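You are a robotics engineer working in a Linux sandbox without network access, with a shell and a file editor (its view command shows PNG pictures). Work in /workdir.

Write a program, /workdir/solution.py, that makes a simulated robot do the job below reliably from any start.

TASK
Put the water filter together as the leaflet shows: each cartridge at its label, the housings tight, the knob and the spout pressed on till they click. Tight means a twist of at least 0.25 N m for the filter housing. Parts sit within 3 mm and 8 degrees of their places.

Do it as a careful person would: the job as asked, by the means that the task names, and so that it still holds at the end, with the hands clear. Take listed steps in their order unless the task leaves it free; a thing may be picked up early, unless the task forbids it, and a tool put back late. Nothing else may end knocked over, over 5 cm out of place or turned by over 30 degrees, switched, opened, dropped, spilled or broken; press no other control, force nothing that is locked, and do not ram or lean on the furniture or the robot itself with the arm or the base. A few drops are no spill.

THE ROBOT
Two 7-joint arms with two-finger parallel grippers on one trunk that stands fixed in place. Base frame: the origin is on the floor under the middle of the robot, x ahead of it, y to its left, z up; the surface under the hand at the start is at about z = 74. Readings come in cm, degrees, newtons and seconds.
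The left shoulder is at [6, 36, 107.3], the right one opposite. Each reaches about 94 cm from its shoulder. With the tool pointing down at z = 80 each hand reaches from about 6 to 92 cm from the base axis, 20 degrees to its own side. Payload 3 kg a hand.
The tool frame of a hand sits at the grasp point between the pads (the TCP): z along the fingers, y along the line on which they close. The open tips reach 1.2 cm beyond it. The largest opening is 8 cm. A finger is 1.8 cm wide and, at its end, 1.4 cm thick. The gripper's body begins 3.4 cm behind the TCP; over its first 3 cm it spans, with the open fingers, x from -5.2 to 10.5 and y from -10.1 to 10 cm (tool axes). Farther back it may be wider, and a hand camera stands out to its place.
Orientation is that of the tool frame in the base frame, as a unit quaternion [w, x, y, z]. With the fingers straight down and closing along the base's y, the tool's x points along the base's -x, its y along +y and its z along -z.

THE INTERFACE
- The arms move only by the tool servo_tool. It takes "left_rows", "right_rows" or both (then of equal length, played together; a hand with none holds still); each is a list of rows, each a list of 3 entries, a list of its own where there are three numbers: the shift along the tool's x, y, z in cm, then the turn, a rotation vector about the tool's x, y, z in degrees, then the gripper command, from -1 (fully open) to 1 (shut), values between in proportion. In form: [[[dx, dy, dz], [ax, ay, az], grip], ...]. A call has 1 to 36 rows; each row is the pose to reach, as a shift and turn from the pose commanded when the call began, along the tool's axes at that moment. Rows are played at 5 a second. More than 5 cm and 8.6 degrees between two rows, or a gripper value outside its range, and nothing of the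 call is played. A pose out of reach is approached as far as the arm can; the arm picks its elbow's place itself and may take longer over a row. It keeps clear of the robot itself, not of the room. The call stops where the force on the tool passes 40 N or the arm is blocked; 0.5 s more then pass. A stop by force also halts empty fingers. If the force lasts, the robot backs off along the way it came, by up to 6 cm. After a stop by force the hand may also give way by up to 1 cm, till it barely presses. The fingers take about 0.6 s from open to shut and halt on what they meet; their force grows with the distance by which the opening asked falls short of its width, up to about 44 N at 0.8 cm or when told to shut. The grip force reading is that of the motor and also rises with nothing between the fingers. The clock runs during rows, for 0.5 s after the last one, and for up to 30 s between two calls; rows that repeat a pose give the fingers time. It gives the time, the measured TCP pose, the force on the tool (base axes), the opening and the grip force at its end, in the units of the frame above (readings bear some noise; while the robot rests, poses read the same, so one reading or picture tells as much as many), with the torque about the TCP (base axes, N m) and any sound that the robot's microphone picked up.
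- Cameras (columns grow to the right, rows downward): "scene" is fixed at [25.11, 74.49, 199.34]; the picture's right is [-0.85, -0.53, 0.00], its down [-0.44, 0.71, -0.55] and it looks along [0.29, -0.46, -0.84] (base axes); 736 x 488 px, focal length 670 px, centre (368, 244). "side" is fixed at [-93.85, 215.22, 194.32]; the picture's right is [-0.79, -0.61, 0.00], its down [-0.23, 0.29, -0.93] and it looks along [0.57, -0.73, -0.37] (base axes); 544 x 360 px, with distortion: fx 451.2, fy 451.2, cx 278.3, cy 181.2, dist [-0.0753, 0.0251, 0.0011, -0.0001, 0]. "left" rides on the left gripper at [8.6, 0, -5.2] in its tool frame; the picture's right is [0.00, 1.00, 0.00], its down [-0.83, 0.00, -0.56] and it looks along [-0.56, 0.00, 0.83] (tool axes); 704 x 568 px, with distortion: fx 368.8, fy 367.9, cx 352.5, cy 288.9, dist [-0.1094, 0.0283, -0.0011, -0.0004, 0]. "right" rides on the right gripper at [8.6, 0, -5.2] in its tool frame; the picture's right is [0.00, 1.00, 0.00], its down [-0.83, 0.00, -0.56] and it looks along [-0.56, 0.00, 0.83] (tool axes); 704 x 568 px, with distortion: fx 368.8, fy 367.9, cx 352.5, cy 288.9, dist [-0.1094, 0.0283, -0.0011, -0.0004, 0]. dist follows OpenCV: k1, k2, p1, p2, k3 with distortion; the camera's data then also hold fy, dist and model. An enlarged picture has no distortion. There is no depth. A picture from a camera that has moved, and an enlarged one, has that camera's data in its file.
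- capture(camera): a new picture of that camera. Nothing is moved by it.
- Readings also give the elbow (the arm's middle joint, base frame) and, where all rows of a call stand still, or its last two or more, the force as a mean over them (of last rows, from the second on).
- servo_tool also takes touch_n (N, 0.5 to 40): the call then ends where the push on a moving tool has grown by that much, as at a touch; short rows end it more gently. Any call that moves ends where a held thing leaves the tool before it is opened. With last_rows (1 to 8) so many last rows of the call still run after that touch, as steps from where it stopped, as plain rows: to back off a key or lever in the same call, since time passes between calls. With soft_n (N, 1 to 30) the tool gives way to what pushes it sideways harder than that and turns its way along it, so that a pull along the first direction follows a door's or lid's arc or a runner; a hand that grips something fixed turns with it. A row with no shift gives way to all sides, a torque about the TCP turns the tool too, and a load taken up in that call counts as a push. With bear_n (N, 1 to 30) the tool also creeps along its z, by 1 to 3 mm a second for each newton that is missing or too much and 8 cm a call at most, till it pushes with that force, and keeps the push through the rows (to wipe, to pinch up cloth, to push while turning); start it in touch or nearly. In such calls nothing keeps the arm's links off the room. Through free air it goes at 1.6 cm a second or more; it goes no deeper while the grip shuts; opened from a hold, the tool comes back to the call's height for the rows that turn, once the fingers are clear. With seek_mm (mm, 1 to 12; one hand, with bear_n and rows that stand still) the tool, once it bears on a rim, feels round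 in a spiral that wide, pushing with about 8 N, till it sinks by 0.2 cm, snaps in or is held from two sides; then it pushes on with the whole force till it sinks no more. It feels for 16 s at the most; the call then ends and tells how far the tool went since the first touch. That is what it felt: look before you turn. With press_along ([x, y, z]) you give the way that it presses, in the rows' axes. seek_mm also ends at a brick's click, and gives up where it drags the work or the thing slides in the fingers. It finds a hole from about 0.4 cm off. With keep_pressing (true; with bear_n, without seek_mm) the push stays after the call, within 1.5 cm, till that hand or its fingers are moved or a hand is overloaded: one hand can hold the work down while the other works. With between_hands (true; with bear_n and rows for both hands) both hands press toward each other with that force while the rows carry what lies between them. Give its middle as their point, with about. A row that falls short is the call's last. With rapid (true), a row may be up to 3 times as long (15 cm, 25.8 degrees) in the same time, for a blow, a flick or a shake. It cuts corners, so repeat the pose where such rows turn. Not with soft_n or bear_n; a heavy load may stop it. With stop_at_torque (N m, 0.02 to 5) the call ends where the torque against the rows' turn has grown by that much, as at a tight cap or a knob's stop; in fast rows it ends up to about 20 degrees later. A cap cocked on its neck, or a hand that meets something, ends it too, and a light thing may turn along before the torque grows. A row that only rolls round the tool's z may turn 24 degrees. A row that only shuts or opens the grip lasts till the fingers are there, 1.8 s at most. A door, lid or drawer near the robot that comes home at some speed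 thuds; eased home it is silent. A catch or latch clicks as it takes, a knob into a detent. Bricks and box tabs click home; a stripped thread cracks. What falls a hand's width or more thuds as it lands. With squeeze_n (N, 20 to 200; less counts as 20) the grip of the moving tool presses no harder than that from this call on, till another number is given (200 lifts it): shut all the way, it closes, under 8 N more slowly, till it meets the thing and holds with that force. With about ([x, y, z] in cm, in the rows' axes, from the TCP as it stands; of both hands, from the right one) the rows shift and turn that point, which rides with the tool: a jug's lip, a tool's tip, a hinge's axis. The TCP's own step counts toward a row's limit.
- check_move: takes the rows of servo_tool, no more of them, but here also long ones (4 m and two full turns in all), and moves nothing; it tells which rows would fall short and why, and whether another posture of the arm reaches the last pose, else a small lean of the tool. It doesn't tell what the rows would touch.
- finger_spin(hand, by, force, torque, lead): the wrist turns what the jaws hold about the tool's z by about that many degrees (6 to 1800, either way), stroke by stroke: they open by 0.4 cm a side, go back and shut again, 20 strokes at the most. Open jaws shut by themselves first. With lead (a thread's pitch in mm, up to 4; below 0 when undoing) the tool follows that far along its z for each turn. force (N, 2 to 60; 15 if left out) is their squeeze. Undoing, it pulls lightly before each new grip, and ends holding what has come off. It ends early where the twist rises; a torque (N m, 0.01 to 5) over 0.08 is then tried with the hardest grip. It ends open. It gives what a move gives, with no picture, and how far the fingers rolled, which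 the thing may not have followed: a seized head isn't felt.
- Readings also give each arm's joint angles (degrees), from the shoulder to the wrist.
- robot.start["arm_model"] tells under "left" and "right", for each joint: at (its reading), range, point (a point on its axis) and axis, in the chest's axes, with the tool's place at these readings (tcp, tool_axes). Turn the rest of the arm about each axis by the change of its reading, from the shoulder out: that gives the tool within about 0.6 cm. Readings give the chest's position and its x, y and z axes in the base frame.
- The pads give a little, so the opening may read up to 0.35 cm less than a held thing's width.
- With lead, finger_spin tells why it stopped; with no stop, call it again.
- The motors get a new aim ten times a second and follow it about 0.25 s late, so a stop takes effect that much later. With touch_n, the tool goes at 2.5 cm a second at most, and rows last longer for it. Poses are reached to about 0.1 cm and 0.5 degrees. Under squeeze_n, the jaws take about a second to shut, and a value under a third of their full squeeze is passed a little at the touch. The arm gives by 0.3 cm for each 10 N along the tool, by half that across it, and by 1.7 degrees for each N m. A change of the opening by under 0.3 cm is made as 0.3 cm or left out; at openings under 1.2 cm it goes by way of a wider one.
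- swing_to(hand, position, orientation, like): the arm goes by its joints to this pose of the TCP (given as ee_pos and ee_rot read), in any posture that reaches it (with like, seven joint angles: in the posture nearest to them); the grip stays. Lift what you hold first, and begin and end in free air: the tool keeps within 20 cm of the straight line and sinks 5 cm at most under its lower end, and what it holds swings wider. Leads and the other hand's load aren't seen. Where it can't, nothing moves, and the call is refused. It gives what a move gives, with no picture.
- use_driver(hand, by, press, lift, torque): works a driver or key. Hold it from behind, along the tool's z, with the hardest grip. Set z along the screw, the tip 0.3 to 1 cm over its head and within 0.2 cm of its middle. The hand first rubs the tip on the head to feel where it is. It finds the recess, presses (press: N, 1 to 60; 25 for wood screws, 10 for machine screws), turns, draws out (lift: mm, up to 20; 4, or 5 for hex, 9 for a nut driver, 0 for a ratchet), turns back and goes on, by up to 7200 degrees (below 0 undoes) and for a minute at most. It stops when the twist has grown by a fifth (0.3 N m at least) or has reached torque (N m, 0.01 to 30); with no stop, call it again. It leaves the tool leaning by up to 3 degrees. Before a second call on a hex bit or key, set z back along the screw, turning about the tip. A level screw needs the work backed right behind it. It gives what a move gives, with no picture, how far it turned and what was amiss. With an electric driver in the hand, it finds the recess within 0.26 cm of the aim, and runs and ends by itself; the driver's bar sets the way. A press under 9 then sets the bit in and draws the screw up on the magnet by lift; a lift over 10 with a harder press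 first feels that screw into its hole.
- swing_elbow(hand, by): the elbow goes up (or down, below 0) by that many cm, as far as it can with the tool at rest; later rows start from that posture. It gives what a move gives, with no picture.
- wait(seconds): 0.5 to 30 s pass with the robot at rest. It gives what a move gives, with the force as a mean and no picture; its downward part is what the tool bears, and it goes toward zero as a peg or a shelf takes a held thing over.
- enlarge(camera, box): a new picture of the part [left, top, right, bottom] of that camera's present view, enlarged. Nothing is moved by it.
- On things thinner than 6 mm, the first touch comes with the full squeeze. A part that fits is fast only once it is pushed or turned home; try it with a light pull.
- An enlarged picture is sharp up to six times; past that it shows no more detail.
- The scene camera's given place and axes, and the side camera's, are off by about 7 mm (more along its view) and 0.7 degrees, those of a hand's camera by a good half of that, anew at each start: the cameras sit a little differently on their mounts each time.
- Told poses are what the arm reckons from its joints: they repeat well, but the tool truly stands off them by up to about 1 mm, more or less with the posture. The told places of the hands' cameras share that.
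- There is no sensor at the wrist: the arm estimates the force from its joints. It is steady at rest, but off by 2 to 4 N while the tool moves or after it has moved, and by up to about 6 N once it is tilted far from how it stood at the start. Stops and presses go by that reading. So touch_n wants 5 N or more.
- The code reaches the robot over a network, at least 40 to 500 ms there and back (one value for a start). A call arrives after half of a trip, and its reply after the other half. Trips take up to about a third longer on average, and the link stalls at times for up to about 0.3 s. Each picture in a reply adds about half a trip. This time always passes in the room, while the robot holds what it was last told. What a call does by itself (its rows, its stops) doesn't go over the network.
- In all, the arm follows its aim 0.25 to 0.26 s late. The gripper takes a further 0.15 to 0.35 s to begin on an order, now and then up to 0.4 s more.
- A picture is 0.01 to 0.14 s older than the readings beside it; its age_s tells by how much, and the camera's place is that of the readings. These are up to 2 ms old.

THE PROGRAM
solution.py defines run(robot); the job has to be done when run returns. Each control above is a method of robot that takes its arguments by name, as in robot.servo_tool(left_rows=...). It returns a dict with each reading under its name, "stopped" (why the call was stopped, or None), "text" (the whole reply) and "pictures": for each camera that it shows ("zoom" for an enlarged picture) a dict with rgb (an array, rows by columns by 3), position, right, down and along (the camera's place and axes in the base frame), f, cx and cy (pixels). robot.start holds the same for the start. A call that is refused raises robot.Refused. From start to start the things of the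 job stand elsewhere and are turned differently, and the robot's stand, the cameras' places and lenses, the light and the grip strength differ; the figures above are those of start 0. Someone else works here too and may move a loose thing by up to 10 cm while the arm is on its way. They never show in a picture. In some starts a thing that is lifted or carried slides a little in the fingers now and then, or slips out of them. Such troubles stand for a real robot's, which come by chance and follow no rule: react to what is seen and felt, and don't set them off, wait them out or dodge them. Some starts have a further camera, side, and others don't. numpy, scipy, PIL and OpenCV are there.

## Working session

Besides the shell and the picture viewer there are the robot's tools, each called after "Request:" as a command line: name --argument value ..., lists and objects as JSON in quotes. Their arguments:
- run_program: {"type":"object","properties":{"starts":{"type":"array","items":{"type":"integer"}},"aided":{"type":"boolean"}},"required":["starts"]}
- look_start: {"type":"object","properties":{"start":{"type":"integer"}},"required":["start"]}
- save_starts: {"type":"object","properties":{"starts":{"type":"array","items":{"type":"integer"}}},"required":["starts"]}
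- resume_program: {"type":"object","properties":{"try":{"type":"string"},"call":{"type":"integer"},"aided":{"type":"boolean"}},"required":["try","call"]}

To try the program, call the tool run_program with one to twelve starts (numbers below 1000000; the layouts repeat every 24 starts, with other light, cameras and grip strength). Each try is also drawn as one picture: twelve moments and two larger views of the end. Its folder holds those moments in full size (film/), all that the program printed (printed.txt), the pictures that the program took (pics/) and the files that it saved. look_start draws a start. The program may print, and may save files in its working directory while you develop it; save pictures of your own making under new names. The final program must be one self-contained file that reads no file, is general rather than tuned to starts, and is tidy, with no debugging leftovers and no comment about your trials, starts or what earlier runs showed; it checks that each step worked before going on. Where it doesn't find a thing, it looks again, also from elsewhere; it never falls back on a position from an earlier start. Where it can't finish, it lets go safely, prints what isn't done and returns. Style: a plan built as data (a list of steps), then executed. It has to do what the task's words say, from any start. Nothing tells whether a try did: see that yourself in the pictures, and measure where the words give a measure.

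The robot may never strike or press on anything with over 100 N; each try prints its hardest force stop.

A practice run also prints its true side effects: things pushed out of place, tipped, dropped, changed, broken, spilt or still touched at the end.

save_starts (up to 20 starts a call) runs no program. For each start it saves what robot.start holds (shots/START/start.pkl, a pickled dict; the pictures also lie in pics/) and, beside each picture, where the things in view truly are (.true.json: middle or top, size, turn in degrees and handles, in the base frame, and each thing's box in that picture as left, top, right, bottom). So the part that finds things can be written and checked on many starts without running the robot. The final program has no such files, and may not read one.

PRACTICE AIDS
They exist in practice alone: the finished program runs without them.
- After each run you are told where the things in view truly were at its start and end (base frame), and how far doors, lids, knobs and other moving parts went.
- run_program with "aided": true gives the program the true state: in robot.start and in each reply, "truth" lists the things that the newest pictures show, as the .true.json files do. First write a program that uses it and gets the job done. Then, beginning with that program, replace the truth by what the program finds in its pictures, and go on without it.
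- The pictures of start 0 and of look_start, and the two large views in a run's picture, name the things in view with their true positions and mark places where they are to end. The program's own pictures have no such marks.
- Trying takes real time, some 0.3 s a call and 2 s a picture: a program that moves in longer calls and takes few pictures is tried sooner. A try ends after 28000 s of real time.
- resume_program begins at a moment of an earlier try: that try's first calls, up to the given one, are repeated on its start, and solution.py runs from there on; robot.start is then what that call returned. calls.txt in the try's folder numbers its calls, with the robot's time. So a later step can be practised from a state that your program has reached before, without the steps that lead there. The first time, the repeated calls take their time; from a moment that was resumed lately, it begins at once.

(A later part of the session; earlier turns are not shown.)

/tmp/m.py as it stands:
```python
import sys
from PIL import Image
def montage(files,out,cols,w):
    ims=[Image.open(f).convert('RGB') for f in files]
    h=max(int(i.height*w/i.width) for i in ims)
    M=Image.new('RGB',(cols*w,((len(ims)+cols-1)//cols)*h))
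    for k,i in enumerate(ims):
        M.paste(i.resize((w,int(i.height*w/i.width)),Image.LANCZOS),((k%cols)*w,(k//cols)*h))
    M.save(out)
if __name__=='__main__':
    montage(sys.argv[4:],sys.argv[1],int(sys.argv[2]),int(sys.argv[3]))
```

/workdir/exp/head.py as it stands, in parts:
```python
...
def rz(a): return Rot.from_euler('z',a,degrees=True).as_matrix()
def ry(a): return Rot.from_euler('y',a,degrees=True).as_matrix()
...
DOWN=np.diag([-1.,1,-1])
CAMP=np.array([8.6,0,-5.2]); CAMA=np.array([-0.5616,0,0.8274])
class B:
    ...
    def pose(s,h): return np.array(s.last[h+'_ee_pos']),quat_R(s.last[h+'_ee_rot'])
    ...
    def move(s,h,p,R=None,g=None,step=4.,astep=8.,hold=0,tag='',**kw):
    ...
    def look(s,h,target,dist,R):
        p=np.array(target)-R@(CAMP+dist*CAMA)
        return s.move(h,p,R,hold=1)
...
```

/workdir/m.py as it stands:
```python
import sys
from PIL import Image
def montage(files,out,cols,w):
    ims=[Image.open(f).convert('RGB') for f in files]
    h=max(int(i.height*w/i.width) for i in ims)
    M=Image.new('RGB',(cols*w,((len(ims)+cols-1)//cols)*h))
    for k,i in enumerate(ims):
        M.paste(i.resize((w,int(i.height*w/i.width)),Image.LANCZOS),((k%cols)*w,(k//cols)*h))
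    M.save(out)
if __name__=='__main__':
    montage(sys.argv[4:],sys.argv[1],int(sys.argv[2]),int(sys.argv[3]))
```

```bash
cd /workdir; head -40 runs/003_start3/printed.txt; ls runs/003_start3/pics/*.png; python3 - <<'EOF'
from PIL import Image
import glob
fs=sorted(glob.glob('/workdir/runs/003_start3/pics/*zoom.png'))
Image.open(fs[0]).rotate(180).resize((1408,1136),Image.LANCZOS).save('/workdir/v/a.png')
M=Image.new('RGB',(1408,1136))
for f,pos in zip(fs[1:],[(704,0),(0,0),(704,568),(0,568)]): M.paste(Image.open(f).rotate(180),pos)
M.save('/workdir/v/b.png')
EOF
```

```text
 real 1.2 t=1.7 [ 44.95  39.92 110.  ] F [-1.1, -0.7, -0.9] M [0.18, -0.16, 0.0] w 8.0 gf 0.0 stop None ["left joints allow a turn about the tool's z of: [260.0, -180.0]"] []
 real 1.1 t=3.4 [ 49.98  -4.95 111.98] F [1.3, -0.2, -0.6] M [0.04, -0.3, 0.03] w 8.0 gf 0.0 stop None ["right joints allow a turn about the tool's z of: [80.0, -240.0]"] []
 real 1.2 t=5.1 [ 61.94  -3.   109.72] F [-2.0, 1.4, -0.2] M [-0.37, -0.38, -0.03] w 8.0 gf 0.1 stop None ["right joints allow a turn about the tool's z of: [70.0, -250.0]"] []
clock: 5.1
left_ee_pos: [44.96, 39.93, 110.01]
left_ee_rot: [0.0, 0.0, 1.0, 0.0]
left_force: [-0.3, -0.1, -0.7]
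left_moment: [0.18, -0.06, 0.04]
left_gripper_width: 8.0
left_gripper_force: 0.1
left_joint angles: [-1.1, -29.0, -4.2, 143.1, -2.2, 65.8, -3.8]
left_elbow: [-2.12, 36.43, 138.88]
right_ee_pos: [61.94, -3.0, 109.72]
right_ee_rot: [0.189, 0.001, 0.982, 0.001]
right_force: [-2.0, 1.4, -0.2]
right_moment: [-0.37, -0.38, -0.03]
right_gripper_width: 8.0
right_gripper_force: 0.1
right_joint angles: [20.9, 7.9, 12.1, 110.5, -18.9, 44.6, 44.4]
right_elbow: [16.9, -30.01, 137.51]
right joints allow a turn about the tool's z of: [70.0, -250.0]
chest position: [-0.0, -0.01, 107.29]
chest axes: [[1.0, 0.0, 0.0], [0.0, 1.0, 0.0], [0.0, 0.0, 1.0]]
2.238431453704834 dict_keys(['stopped', 'text', 'taken', 'pictures']) {'position': array([ 51.94,  -2.95, 111.32]), 'right': array([0.0033, 1.    , 0.0034]), 'down': array([ 0.5568, -0.0047,  0.8306]), 'along': array([ 8.306e-01, -8.000e-04, -5.568e-01]), 'f': 368.8, 'cx': 352.5, 'cy': 288.9, 'fy': 367.9, 'dist': array([-0.1094,  0.0283, -0.0011, -0.0004,  0.    ]), 'model': 'radial', 'age_s': 0.024}
1.2161829471588135 {'position': array([ 51.94,  -2.95, 111.32]), 'right': array([0.0033, 1.    , 0.0035]), 'down': array([ 0.5566, -0.0048,  0.8308]), 'along': array([ 8.308e-01, -8.000e-04, -5.566e-01]), 'f': 612.6, 'cx': 356.2, 'cy': 333.9, 'age_s': 0.029}
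1.2588634490966797 {'position': array([ 51.94,  -2.95, 111.33]), 'right': array([0.0033, 1.    , 0.0036]), 'down': array([ 0.5566, -0.0048,  0.8308]), 'along': array([ 8.308e-01, -8.000e-04, -5.566e-01]), 'f': 1251.3, 'cx': 678.2, 'cy': 207.2, 'age_s': 0.044}
1.1726760864257812 {'position': array([ 51.94,  -2.95, 111.33]), 'right': array([0.0034, 1.    , 0.0036]), 'down': array([ 0.5566, -0.0048,  0.8307]), 'along': array([ 8.308e-01, -8.000e-04, -5.566e-01]), 'f': 1251.8, 'cx': 42.6, 'cy': 207.2, 'age_s': 0.049}
1.214752435684204 {'position': array([ 51.95,  -2.95, 111.33]), 'right': array([0.0034, 1.    , 0.0036]), 'down': array([ 0.5566, -0.0048,  0.8307]), 'along': array([ 8.308e-01, -8.000e-04, -5.566e-01]), 'f': 1239.3, 'cx': 678.1, 'cy': 561.3, 'age_s': 0.035}
1.1430771350860596 {'position': array([ 51.94,  -2.95, 111.33]), 'right': array([0.0033, 1.    , 0.0035]), 'down': array([ 0.5567, -0.0048,  0.8307]), 'along': array([ 8.307e-01, -8.000e-04, -5.567e-01]), 'f': 1240.4, 'cx': 42.5, 'cy': 561.4, 'age_s': 0.036}
{'stopped': None, 'text': 'right hand would fall short: row 2 (row 2: joint 2 at its end (1 is at the shoulder); short by 9.9 cm and 0.0 degrees; no clear posture reaches the last pose from here)', 'right hand would fall short': 'row 2 (row 2: joint 2 at its end (1 is at the shoulder); short by 9.9 cm and 0.0 degrees; no clear posture reaches the last pose from here)', 'pictures': {}}
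runs/003_start3/pics/000_left.png
runs/003_start3/pics/000_right.png
runs/003_start3/pics/000_scene.png
runs/003_start3/pics/000_side.png
runs/003_start3/pics/005_right.png
runs/003_start3/pics/006_zoom.png
runs/003_start3/pics/007_zoom.png
runs/003_start3/pics/008_zoom.png
runs/003_start3/pics/009_zoom.png
runs/003_start3/pics/010_zoom.png
```

View /workdir/v/b.png

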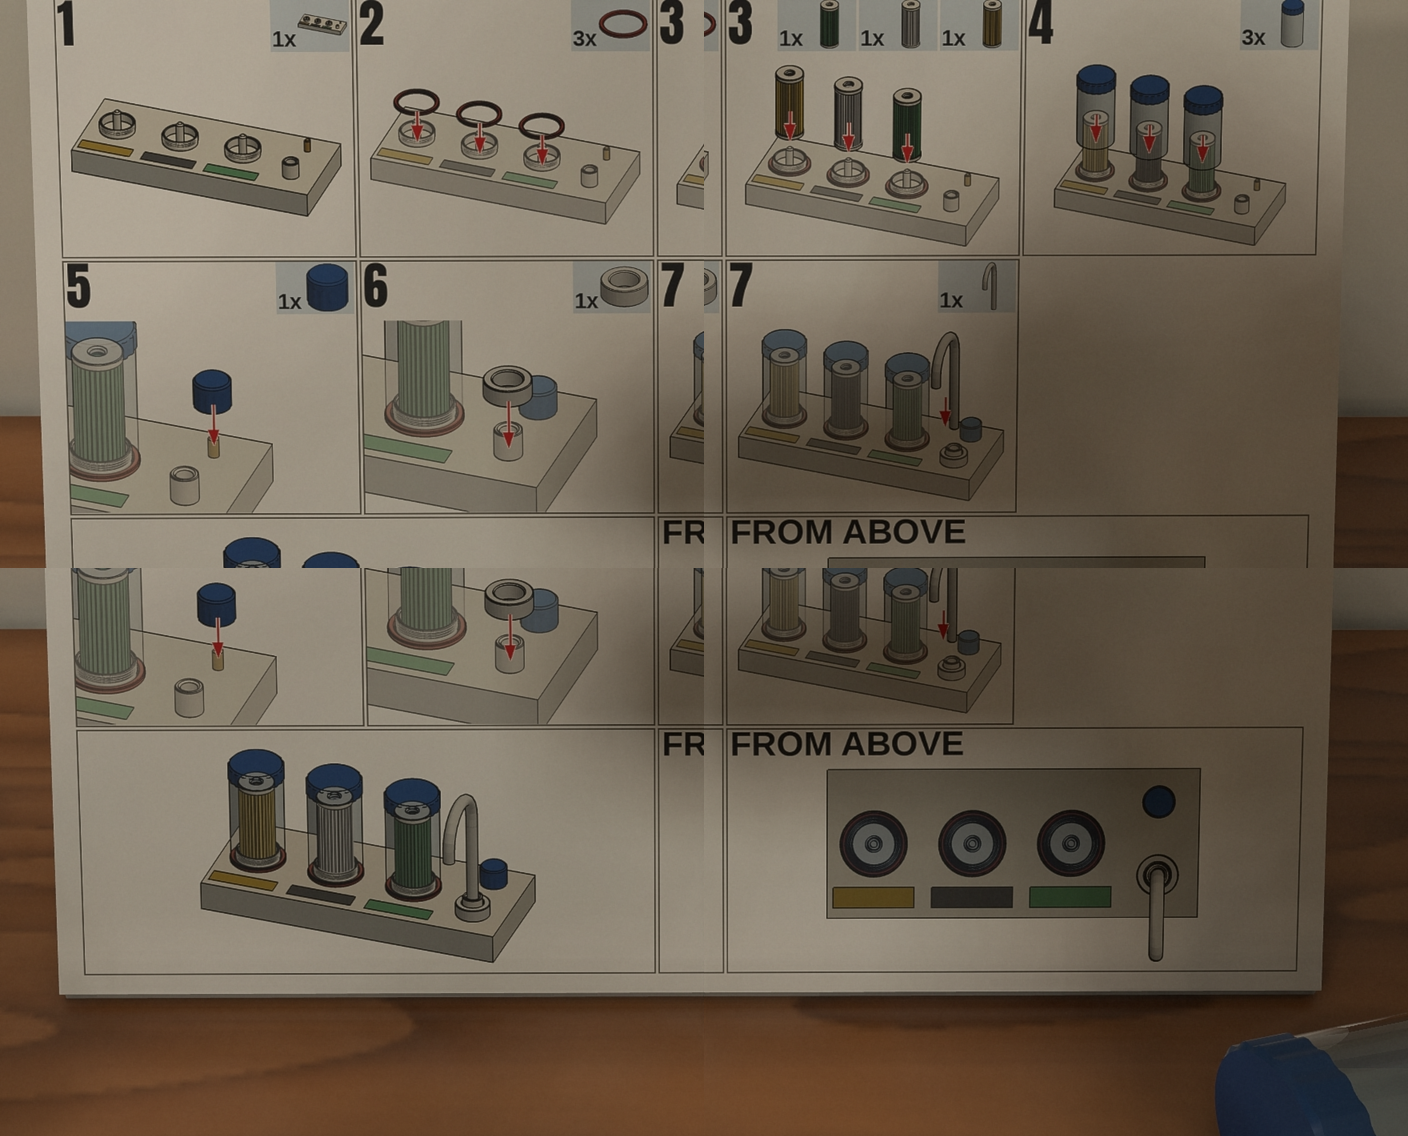

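```bash
cd /workdir; cat >> exp/head.py <<'EOF'
LOG=open('log.txt','w')
_print=print
def print(*a):
    _print(*a,file=LOG); LOG.flush()
def zoom(b,h,target,half,name=None):
    p,R=b.pose(h); c=p+R@CAMP
    v=np.array(target)-c
    d=v@(R@CAMA); u=v@R[:,1]/d*368.8+352.5; w=v@(R@np.array([-0.8274,0,-0.5616]))/d*368+288.9
    s=half/d*368.8
    box=[int(max(0,u-s)),int(max(0,w-s*.807)),int(min(704,u+s)),int(min(568,w+s*.807))]
    r=b.r.enlarge(camera=h,box=box)
    print('zoom',name,box,r['taken'])
    return r['pictures']['zoom']
EOF
cat exp/head.py > solution.py; cat >> solution.py <<'EOF'
def run(robot):
    b=B(robot)
    b.move('left',[45,45,110],DOWN)
    b.move('right',[50,-5,105],DOWN)
    T=np.array([65.7,0,78.])
    for R,d in ((ry(34)@DOWN,28),(DOWN,30),(rz(60)@DOWN,30),(rz(-50)@DOWN,30)):
        b.look('right',T,d,R)
        zoom(b,'right',T,20)
    b.move('right',[45,-5,100],DOWN)
    R=ry(-35)@DOWN
    b.look('right',[65.7,-8,79],26,R)
    zoom(b,'right',[65.7,-8,79],9)
    zoom(b,'right',[65.7,-3.5,79],4.5)
    zoom(b,'right',[65.7,-12.5,79],4.5)
    zoom(b,'right',[54.2,-6.5,74.7],3)
    b.move('right',[45,-15,100],DOWN)
    b.look('right',[65.7,-8,78],22,ry(34)@DOWN)
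    zoom(b,'right',[65.7,-3.5,79],4.5)
    zoom(b,'right',[65.7,-12.5,79],7)
    b.move('right',[45,-15,105],DOWN)
    b.move('right',[35,-35,105],DOWN)
    b.look('right',[62,-40,84],30,rz(-10)@ry(-35)@DOWN)
    zoom(b,'right',[62,-40,83],12)
    zoom(b,'right',[63.1,-22.9,76.3],4)
    b.move('right',[40,-25,105],DOWN)
    b.look('right',[60,-40,84],28,rz(-70)@ry(-15)@DOWN)
    zoom(b,'right',[61.6,-40.5,83],12)
    b.look('left',[60,31.8,76.3],24,ry(-35)@DOWN)
    zoom(b,'left',[60,31.8,76.3],4)
    zoom(b,'left',[69.5,40.1,79.9],7)
    b.move('left',[45,35,100],DOWN)
    b.look('left',[60,31.8,76.3],24,ry(34)@DOWN)
    zoom(b,'left',[60,31.8,76.3],4)
EOF
```

```text
(no output)
```

Request:
run_program --starts '[3]' --aided true

```text
start 3: the program crashed; ended at 7 s after 4 calls; force stops 0; side effects: none; picture: runs/004_start3/film.png
truly, at the start (base frame, cm): filter base middle [65.7, 0.0, 77.1], turned -90.0 degrees; housing seal middle [61.0, 40.3, 76.3], turned -96.0 degrees; sediment cartridge middle [80.2, 33.3, 78.7], turned 113.0 degrees; housing seal middle [60.0, 31.8, 76.3], turned -96.0 degrees; carbon cartridge middle [66.9, 26.0, 79.9], turned -1.0 degrees; housing seal middle [59.1, 23.4, 76.3], turned -96.0 degrees; mineral cartridge middle [69.5, 40.1, 79.9], turned 70.0 degrees; spout collar middle [54.2, -6.5, 74.7], turned 49.0 degrees; filter housing middle [73.9, -23.8, 77.9], turned -168.0 degrees; filter housing middle [82.0, -38.8, 77.4], turned -61.0 degrees; filter housing middle [74.0, -50.8, 76.9], turned 14.0 degrees; flow knob middle [63.1, -22.9, 76.3], turned -117.0 degrees; swivel spout middle [61.6, -40.5, 83.2], turned -90.0 degrees; housing board middle [67.4, -33.0, 76.3], turned -90.0 degrees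; cartridge board middle [65.0, 31.3, 75.2], turned -96.0 degrees; water filter leaflet middle [90.3, -2.8, 87.3], turned -90.0 degrees
truly, at the end (base frame, cm): filter base middle [65.7, 0.0, 77.1], turned -90.0 degrees; housing seal middle [61.0, 40.3, 76.3], turned -96.0 degrees; sediment cartridge middle [80.2, 33.3, 78.7], turned 113.0 degrees; housing seal middle [60.0, 31.8, 76.3], turned -96.0 degrees; carbon cartridge middle [66.9, 26.0, 79.9], turned -1.0 degrees; housing seal middle [59.1, 23.4, 76.3], turned -96.0 degrees; mineral cartridge middle [69.5, 40.1, 79.9], turned 70.0 degrees; spout collar middle [54.2, -6.5, 74.7], turned 49.0 degrees; filter housing middle [73.9, -23.8, 77.9], turned -168.0 degrees; filter housing middle [82.0, -38.8, 77.4], turned -61.0 degrees; filter housing middle [74.0, -50.8, 76.9], turned 14.0 degrees; flow knob middle [63.1, -22.9, 76.3], turned -117.0 degrees; swivel spout middle [61.6, -40.5, 83.2], turned -90.0 degrees; water filter leaflet middle [90.3, -2.8, 87.3], turned -90.0 degrees; cartridge board middle [65.0, 31.3, 75.2], turned -96.0 degrees; housing board middle [67.4, -33.0, 76.3], turned -90.0 degrees
Traceback (most recent call last):
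  File "solution.py", line 58, in run
    zoom(b,'right',T,20)
    ~~~~^^^^^^^^^^^^^^^^
  File "solution.py", line 49, in zoom
    print('zoom',name,box,r['taken'])
                          ~^^^^^^^^^
KeyError: 'taken'
```

```bash
cd /workdir; sed -i "s/print('zoom',name,box,r\['taken'\])/print('zoom',name,box)/" exp/head.py solution.py; cat runs/004_start3/log.txt; ls runs/004_start3
```

```text
 real 1.7 t=2.6 [ 45.06  44.82 110.  ] F [-1.1, -0.1, 0.6] M [0.07, -0.19, 0.0] w 8.0 gf 0.0 stop None ["left joints allow a turn about the tool's z of: [250.0, -190.0]"] []
 real 1.2 t=4.4 [ 49.9   -5.   104.91] F [0.8, -0.4, 1.0] M [0.21, -0.28, 0.07] w 8.0 gf 0.0 stop None ["right joints allow a turn about the tool's z of: [80.0, -240.0]"] []
 real 2.0 t=7.0 [66.58 -0.87 98.19] F [2.6, 1.7, 0.7] M [-0.03, -0.08, -0.01] w 8.0 gf 0.1 stop None ['right hand out of reach, approached as far as the arm can: row 6 (row 6: the arm is stretched; short by 3.6 cm and 5.0 degrees)', "right joints allow a turn about the tool's z of: [90.0, -240.0]"] []
calls.txt
film
film.png
log.txt
pics
printed.txt
solution.py
```

Request:
run_program --starts '[3]' --aided true

```text
start 3: the program ran to its end; ended at 50 s after 34 calls; force stops 0; side effects: none; picture: runs/005_start3/film.png
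truly, at the start (base frame, cm): filter base middle [65.7, 0.0, 77.1], turned -90.0 degrees; housing seal middle [61.0, 40.3, 76.3], turned -96.0 degrees; sediment cartridge middle [80.2, 33.3, 78.7], turned 113.0 degrees; housing seal middle [60.0, 31.8, 76.3], turned -96.0 degrees; carbon cartridge middle [66.9, 26.0, 79.9], turned -1.0 degrees; housing seal middle [59.1, 23.4, 76.3], turned -96.0 degrees; mineral cartridge middle [69.5, 40.1, 79.9], turned 70.0 degrees; spout collar middle [54.2, -6.5, 74.7], turned 49.0 degrees; filter housing middle [73.9, -23.8, 77.9], turned -168.0 degrees; filter housing middle [82.0, -38.8, 77.4], turned -61.0 degrees; filter housing middle [74.0, -50.8, 76.9], turned 14.0 degrees; flow knob middle [63.1, -22.9, 76.3], turned -117.0 degrees; swivel spout middle [61.6, -40.5, 83.2], turned -90.0 degrees; housing board middle [67.4, -33.0, 76.3], turned -90.0 degrees; cartridge board middle [65.0, 31.3, 75.2], turned -96.0 degrees; water filter leaflet middle [90.3, -2.8, 87.3], turned -90.0 degrees
truly, at the end (base frame, cm): filter base middle [65.7, 0.0, 77.1], turned -90.0 degrees; housing seal middle [61.0, 40.3, 76.3], turned -96.0 degrees; sediment cartridge middle [80.2, 33.3, 78.7], turned 113.0 degrees; housing seal middle [60.0, 31.8, 76.3], turned -96.0 degrees; carbon cartridge middle [66.9, 26.0, 79.9], turned -1.0 degrees; housing seal middle [59.1, 23.4, 76.3], turned -96.0 degrees; mineral cartridge middle [69.5, 40.1, 79.9], turned 70.0 degrees; spout collar middle [54.2, -6.5, 74.7], turned 49.0 degrees; filter housing middle [73.9, -23.8, 77.9], turned -168.0 degrees; filter housing middle [82.0, -38.8, 77.4], turned -61.0 degrees; filter housing middle [74.0, -50.8, 76.9], turned 14.0 degrees; flow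 knob middle [63.1, -22.9, 76.3], turned -117.0 degrees; swivel spout middle [61.6, -40.5, 83.2], turned -90.0 degrees; cartridge board middle [65.0, 31.3, 75.2], turned -96.0 degrees; housing board middle [67.4, -33.0, 76.3], turned -90.0 degrees; water filter leaflet middle [90.3, -2.8, 87.3], turned -90.0 degrees
```

```bash
cd /workdir; grep -v zoom runs/005_start3/log.txt | cut -c1-260 | sed 's/joints allow.*//' ; ls runs/005_start3/pics/*zoom.png | xargs -n1 basename | tr '\n' ' '; f=($(ls runs/005_start3/pics/*zoom.png)); python3 m.py v/a.png 3 600 ${f[@]:0:10};  python3 m.py v/b.png 3 600 ${f[@]:10}
```

```text
 real 2.4 t=2.6 [ 45.06  44.82 110.  ] F [-1.1, -0.1, 0.6] M [0.07, -0.19, 0.0] w 8.0 gf 0.0 stop None ["left 
 real 1.6 t=4.4 [ 49.9   -5.   104.91] F [0.8, -0.4, 1.0] M [0.21, -0.28, 0.07] w 8.0 gf 0.0 stop None ["right 
 real 2.6 t=7.0 [66.58 -0.87 98.19] F [2.6, 1.7, 0.7] M [-0.03, -0.08, -0.01] w 8.0 gf 0.1 stop None ['right hand out of reach, approached as far as the arm can: row 6 (row 6: the arm is stretched; short by 3.6 cm and 5.0 degrees)', "right 
 real 2.3 t=9.7 [54.18 -0.85 97.72] F [0.6, 0.0, 2.7] M [0.15, -0.07, 0.01] w 8.0 gf 0.1 stop None ["right 
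 real 2.2 t=12.6 [58.3  -8.04 98.16] F [-0.1, 1.1, 0.7] M [-0.05, -0.09, -0.15] w 8.0 gf 0.1 stop None ["right 
 real 3.1 t=16.6 [57.13  5.42 97.97] F [-0.6, -0.1, -0.3] M [0.03, -0.41, -0.06] w 8.0 gf 0.0 stop None ["right 
 real 1.8 t=19.1 [41.51 -5.89 98.87] F [2.3, 0.2, 0.2] M [0.07, 0.14, 0.04] w 8.0 gf 0.1 stop None ["right 
 real 3.3 t=22.3 [49.03 -8.9  88.43] F [0.4, -1.6, 1.7] M [0.18, 0.07, 0.03] w 8.0 gf 0.0 stop None ["right 
 real 1.8 t=25.8 [ 41.55 -15.88  98.85] F [1.0, 0.8, 2.0] M [-0.04, -0.03, -0.1] w 8.0 gf 0.0 stop None ["right 
 real 2.6 t=28.1 [67.14 -8.84 92.16] F [1.1, -1.9, 2.4] M [0.34, -0.28, 0.01] w 8.0 gf 0.1 stop None ["right 
 real 2.1 t=31.3 [ 41.07 -15.9  103.86] F [1.1, 0.9, 1.3] M [-0.07, -0.19, -0.16] w 8.0 gf 0.0 stop None ["right 
 real 2.3 t=33.2 [ 31.12 -35.93 102.83] F [-0.9, 0.3, 1.6] M [0.13, -0.07, 0.01] w 8.0 gf 0.0 stop None ["right 
 real 1.4 t=34.7 [ 34.69 -36.48 100.12] F [0.6, -1.2, 1.4] M [0.06, 0.13, 0.08] w 8.0 gf 0.1 stop None ['right hand out of reach, approached as far as the arm can: row 2 (row 2: joint 2, 4 at its end (1 is at the shoulder); short by 0.9 cm and 3.0 degrees)', "
 real 1.6 t=37.1 [ 32.43 -25.38 111.14] F [0.2, -1.2, 1.4] M [0.06, -0.31, 0.03] w 8.0 gf 0.1 stop None ["right 
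 real 2.9 t=39.8 [ 46.33 -27.47 100.75] F [-0.2, -1.2, 1.1] M [0.17, -0.25, 0.11] w 8.0 gf 0.0 stop None ["right 
 real 4.2 t=45.0 [47.66 31.77 85.55] F [-0.5, 0.4, 0.2] M [-0.06, 0.09, 0.03] w 8.0 gf 0.1 stop None ["left 
 real 1.7 t=47.7 [ 44.96  35.01 100.01] F [-2.1, -0.2, -0.3] M [0.15, -0.22, -0.02] w 8.0 gf 0.0 stop None ["left 
 real 1.8 t=49.9 [64.18 31.78 91.27] F [-1.9, -1.4, -0.4] M [0.14, -0.34, -0.14] w 8.0 gf 0.0 stop None ["left 
005_zoom.png 007_zoom.png 010_zoom.png 012_zoom.png 016_zoom.png 017_zoom.png 018_zoom.png 019_zoom.png 023_zoom.png 024_zoom.png 029_zoom.png 030_zoom.png 034_zoom.png 037_zoom.png 038_zoom.png 041_zoom.png 
```

View /workdir/v/a.png

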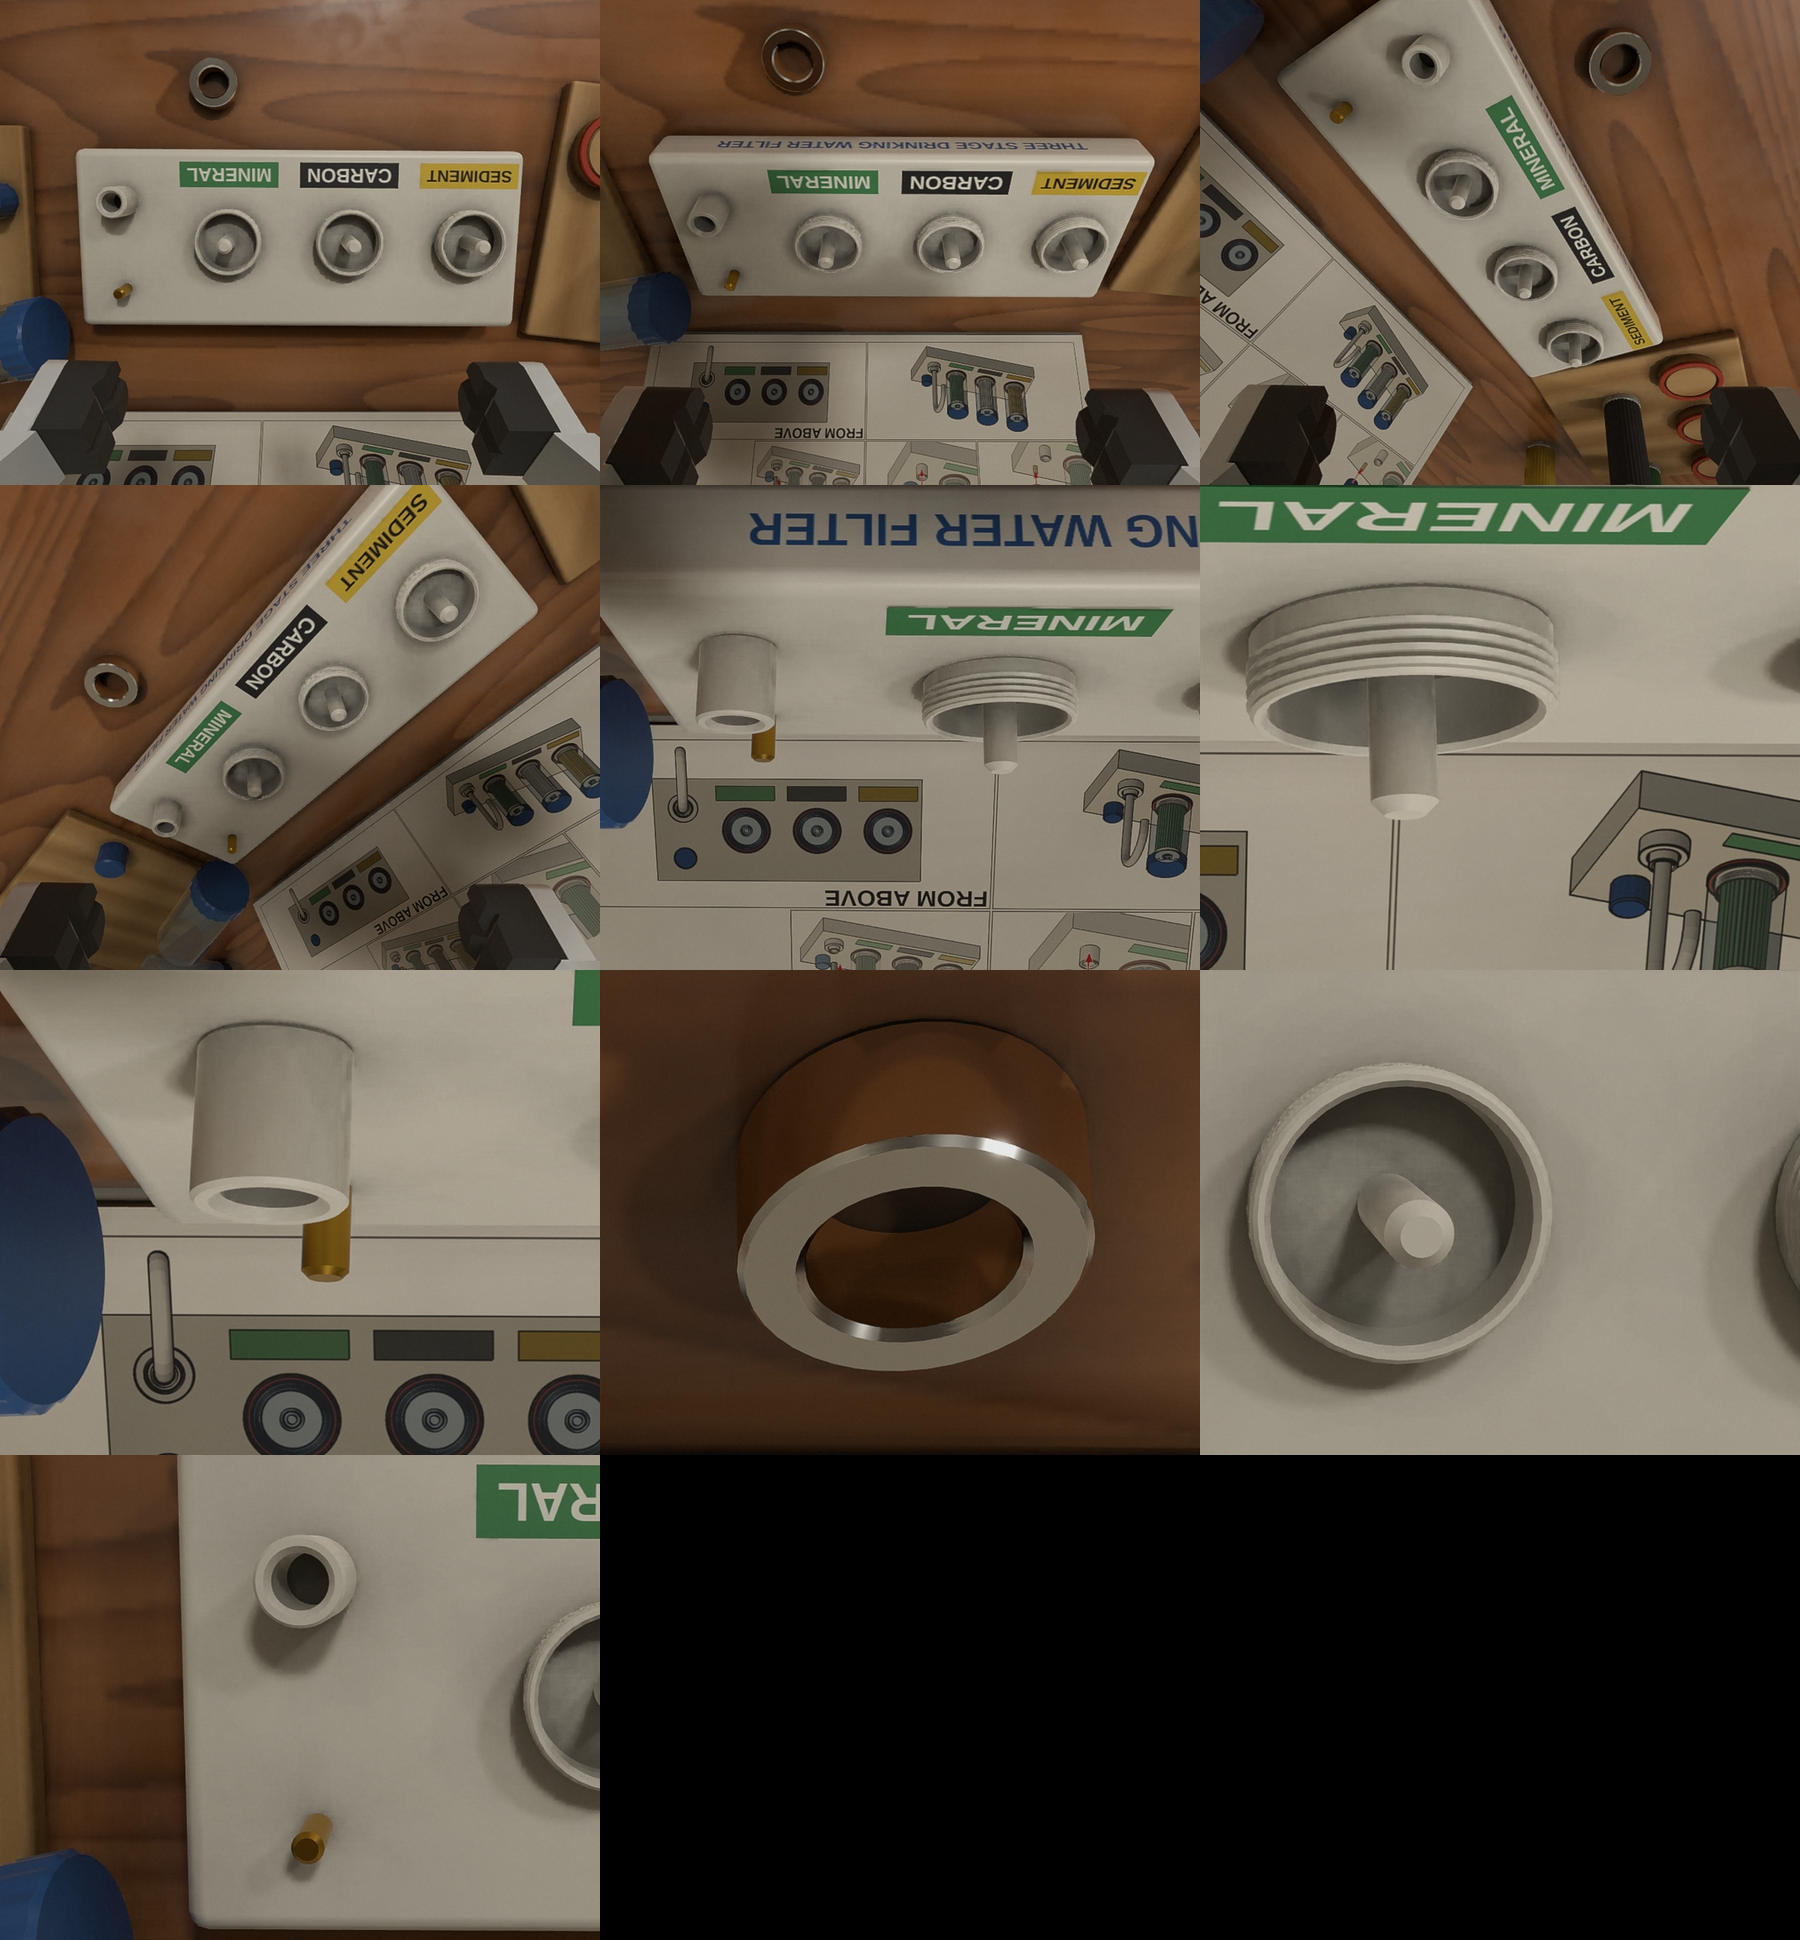

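View /workdir/v/b.png

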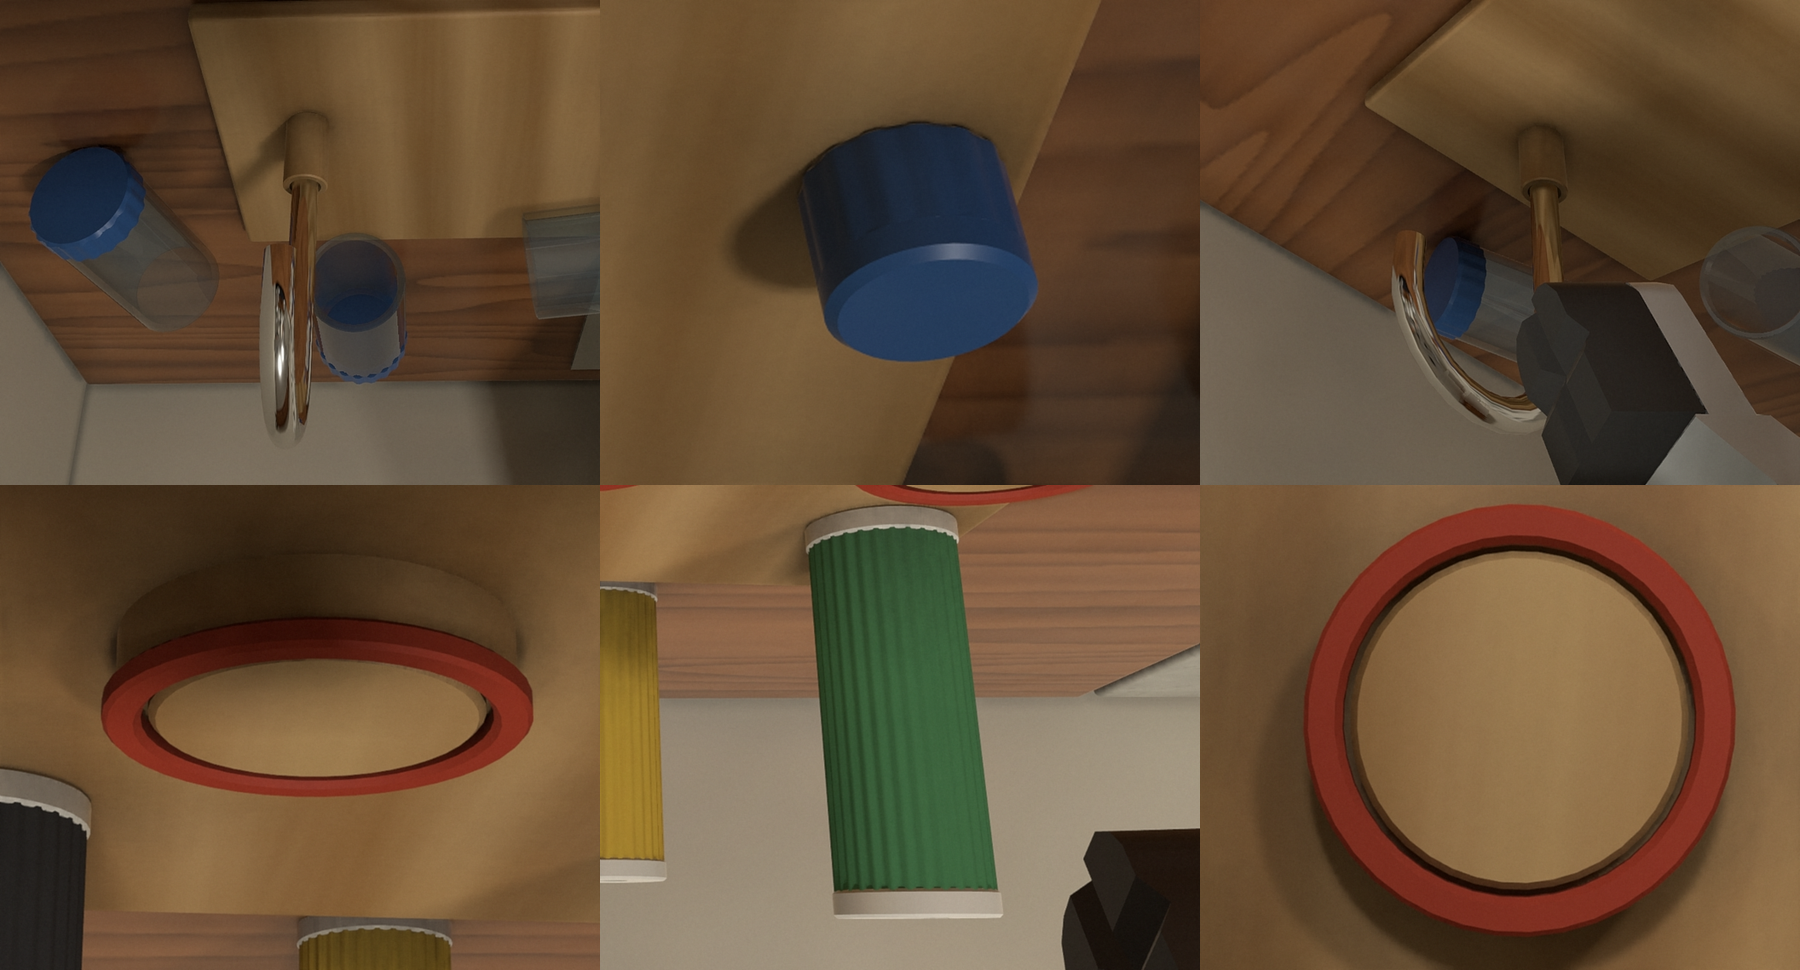

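```bash
cd /workdir
cat > exp/geo.py <<'EOF'
import numpy as np, json, cv2
from scipy.spatial.transform import Rotation as Rot
from scipy.optimize import least_squares
from scipy.ndimage import map_coordinates, gaussian_filter1d
def load(path):
    j=json.load(open(path+'.json')); im=cv2.imread(path+'.png')[:,:,::-1].astype(np.float32)
    R=np.array([j['right'],j['down'],j['along']]).T
    u,_,vt=np.linalg.svd(R)
    return dict(im=im,f=j['f'],cx=j['cx'],cy=j['cy'],p=np.array(j['position']),R=u@vt,name=path)
def cam(v,d):
    return v['p']+v['R']@d[:3], v['R']@Rot.from_rotvec(np.radians(d[3:6])).as_matrix()
OFF=0.5
def proj(v,d,X):
    p,R=cam(v,d); Y=(X-p)@R
    return Y[:,:2]/Y[:,2:]*v['f']+[v['cx']-OFF,v['cy']-OFF]
def edges(v,uv,n,rng):
    s=np.arange(-rng-2,rng+2.01,.5)
    P=uv[:,None]+n[:,None]*s[None,:,None]
    t=np.c_[-n[:,1],n[:,0]]
    prof=0
    for k in (-1,0,1):
        Q=P+k*t[:,None]
        prof=prof+np.stack([map_coordinates(v['im'][:,:,c],[Q[...,1],Q[...,0]],order=1,mode='nearest') for c in range(3)],-1)/3
    g=np.linalg.norm(gaussian_filter1d(prof,1.5,axis=1,order=1),axis=2)
    gg=g[:,4:-4]*np.exp(-.5*(s[4:-4]/rng)**2); i=gg.argmax(1)+4; r=np.arange(len(i))
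    a,b,c=g[r,i-1],g[r,i],g[r,i+1]
    o=s[i]+.5*np.clip(.5*(a-c)/np.minimum(a-2*b+c,-1e-6),-1,1)
    H,W=v['im'].shape[:2]
    ok=(b>=a)&(b>=c)&(b>0.8)&(uv[:,0]>4)&(uv[:,0]<W-4)&(uv[:,1]>4)&(uv[:,1]<H-4)
    return o,ok
def fit(views,names,x0,model,prior,ranges=(20,12,8,5,3,2,2),draw=None):
    x=np.array(x0,float)
    for rng in ranges:
        G=dict(zip(names,x)); obs=[]
        for k,v in enumerate(views):
            X,T,vis,d=model(G,k,v); uv=proj(v,d,X); t=proj(v,d,X+1e-3*T)-uv
            n=np.c_[-t[:,1],t[:,0]]/np.linalg.norm(t,axis=1)[:,None]
            sc=max(1,v['f']/1200)
            o,ok=edges(v,uv,n,int(rng*sc)); obs.append((uv+n*o[:,None],n/sc,ok&vis))
        def res(x):
            G=dict(zip(names,x)); out=[]
            for k,v in enumerate(views):
                X,T,vis,d=model(G,k,v); q,n,ok=obs[k]
                out.append(((proj(v,d,X)-q)*n).sum(1)[ok])
            return np.concatenate(out+[(x-x0)/prior])
        s=least_squares(res,x,loss='cauchy',f_scale=max(.4,rng/5),max_nfev=12); x=s.x
    print('n',len(s.fun),'med',np.median(abs(s.fun)))
    G=dict(zip(names,x))
    if draw:
        ims=[]
        for k,v in enumerate(views):
            X,T,vis,d=model(G,k,v); im=v['im'].astype(np.uint8).copy()
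            for q,a in zip(proj(v,d,X),vis):
                if a and abs(q).max()<5000: cv2.circle(im,(int(q[0]*16),int(q[1]*16)),16,(255,0,255),-1,cv2.LINE_AA,4)
            ims.append(im)
        while len(ims)%draw[1]: ims.append(ims[0]*0)
        cv2.imwrite(draw[0],np.vstack([np.hstack([cv2.resize(i,(704,568)) for i in ims[j:j+draw[1]]]) for j in range(0,len(ims),draw[1])])[:,:,::-1])
    return G
def circle(c,r,eye,mode,n=40):
    a=np.arange(n)*2*np.pi/n; N=np.c_[np.cos(a),np.sin(a),0*a]
    X=np.array(c)+r*N; T=np.c_[-N[:,1],N[:,0],0*a]; e=eye-X; fac=(N*e).sum(1)/np.linalg.norm(e,axis=1)
    return X,T,{'all':fac>-9,'front':fac>.05,'back':fac<-.05}[mode]
def sides(c,r,z0,z1,eye,n=8):
    e=eye[:2]-np.array(c[:2]); L=np.linalg.norm(e); a0=np.arctan2(e[1],e[0]); da=np.arccos(min(1,r/L))
    X=np.array([[c[0]+r*np.cos(a0+s*da),c[1]+r*np.sin(a0+s*da),z] for s in (-1,1) for z in np.linspace(z0,z1,n)])
    return X,np.tile([0,0,1.],(2*n,1)),np.full(2*n,L>2*r+3)
def line(a,b,n):
    a=np.array(a,float);b=np.array(b,float); t=(np.arange(n)+.5)/n
    return a+(b-a)*t[:,None],np.tile(b-a,(n,1)),np.ones(n,bool)
def cat(L): return [np.concatenate([l[i] for l in L]) for i in range(3)]
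EOF
cat > exp/fitbase.py <<'EOF'
from geo import *
V=[load('../runs/005_start3/pics/%03d_zoom'%i) for i in (5,7,10,12,16,17,18,23,24)]
P=dict(d0=(0,.5),d1=(0,.5),d2=(0,.5),d3=(0,.5),d4=(0,.5),d5=(0,.5),x=(65.7,.3),y=(0,.3),z=(77,.3),yaw=(-90,1),lw=(3.5,.3),lh=(.9,.3),lv=(-4.7,.3),n0=(-12,.01),n1=(-3.5,.1),n2=(5,.1),nv=(0,.1))
def model(G,k,v,full=False):
    d=np.array([G['d%d'%i] for i in range(6)])
    R=Rot.from_euler('z',G['yaw'],degrees=True).as_matrix(); o=np.array([G['x'],G['y'],G['z']])
    eye=(cam(v,d)[0]-o)@R; L=[]
    for u in (G['n0'],G['n1'],G['n2']):
        c=[(u+a*G['lw'],G['lv']+b*G['lh'],0.0) for a,b in ((-1,-1),(1,-1),(1,1),(-1,1))]
        for i in range(4): L.append(line(c[i],c[(i+1)%4],14 if i%2==0 else 6))
    if 'ku' in G:
        L.append(sides((G['ku'],G['kv']),G['kr'],.2,1.2,eye))
        L.append(circle((G['ku'],G['kv'],G['kh']),G['kt'],eye,'back',20))
        L.append(sides((G['su'],G['sv']),G['sr'],.2,1.8,eye))
        L.append(circle((G['su'],G['sv'],0),G['sr'],eye,'front',30))
        L.append(circle((G['su'],G['sv'],G['sh']),G['st'],eye,'back',30))
        L.append(circle((G['su'],G['sv'],G['sh']-G['sc']),G['si'],eye,'back',30))
        for u in (G['n0'],G['n1'],G['n2']):
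            L.append(circle((u,G['nv'],0),G['nr'],eye,'front'))
            L.append(circle((u,G['nv'],G['nh']),G['ni'],eye,'front'))
            L.append(sides((u,G['nv']),G['pr'],1.6,2.9,eye))
            L.append(circle((u,G['nv'],G['ph']),G['pt'],eye,'all',16))
    X,T,vis=cat(L)
    return X@R.T+o,T@R.T,vis,d
G=fit(V,list(P),[p[0] for p in P.values()],model,np.array([p[1] for p in P.values()]))
print({k:round(float(v),3) for k,v in G.items()})
P={k:(G[k],P[k][1]) for k in P}
P.update(ku=(12.5,.2),kv=(3.6,.2),kr=(.4,.1),kh=(1.6,.3),kt=(.28,.1),su=(12.5,.2),sv=(-2.7,.2),sr=(1.05,.1),sh=(2.2,.3),st=(.98,.1),si=(.63,.1),sc=(.1,.1),nr=(2.25,.1),nh=(1.3,.2),ni=(2.0,.1),pr=(.5,.1),ph=(3.3,.1),pt=(.3,.1))
G=fit(V,list(P),[p[0] for p in P.values()],model,np.array([p[1] for p in P.values()]),ranges=(8,6,5,4,3,2,2))
print({k:round(float(v),3) for k,v in G.items()})
ims=[]
for k in (5,6,7,8):
    v=V[k]; X,T,vis,d=model(G,k,v); im=v['im'].astype(np.uint8).copy()
    for q,a in zip(proj(v,d,X),vis):
        if a and abs(q).max()<5000: cv2.circle(im,(int(q[0]*16),int(q[1]*16)),20,(255,0,255),-1,cv2.LINE_AA,4)
    ims.append(cv2.resize(im,(704,568)))
cv2.imwrite('../v/a.png',np.vstack([np.hstack(ims[:2]),np.hstack(ims[2:])])[:,:,::-1])
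EOF
cd exp; time python3 fitbase.py
```

```text
n 428 med 0.10944878408358917
{'d0': 0.96, 'd1': -0.002, 'd2': 1.603, 'd3': 0.029, 'd4': -2.179, 'd5': 2.454, 'x': 65.78, 'y': -0.553, 'z': 77.491, 'yaw': -93.631, 'lw': 3.398, 'lh': 0.864, 'lv': -4.614, 'n0': -12.0, 'n1': -3.723, 'n2': 4.54, 'nv': 0.0}
n 1244 med 0.23411848147700065
{'d0': 0.667, 'd1': 0.122, 'd2': 0.997, 'd3': 0.131, 'd4': -1.58, 'd5': 1.914, 'x': 65.752, 'y': -0.342, 'z': 77.609, 'yaw': -92.85, 'lw': 3.451, 'lh': 0.879, 'lv': -4.643, 'n0': -12.0, 'n1': -3.607, 'n2': 4.799, 'nv': -0.014, 'ku': 12.828, 'kv': 4.086, 'kr': 0.317, 'kh': 1.72, 'kt': -0.002, 'su': 12.766, 'sv': -2.577, 'sr': 1.015, 'sh': 2.184, 'st': 0.857, 'si': 0.491, 'sc': 0.15, 'nr': 2.05, 'nh': 1.246, 'ni': 2.046, 'pr': 0.495, 'ph': 3.035, 'pt': 0.127}
real	0m27.891s
user	0m34.350s
sys	0m0.176s
```

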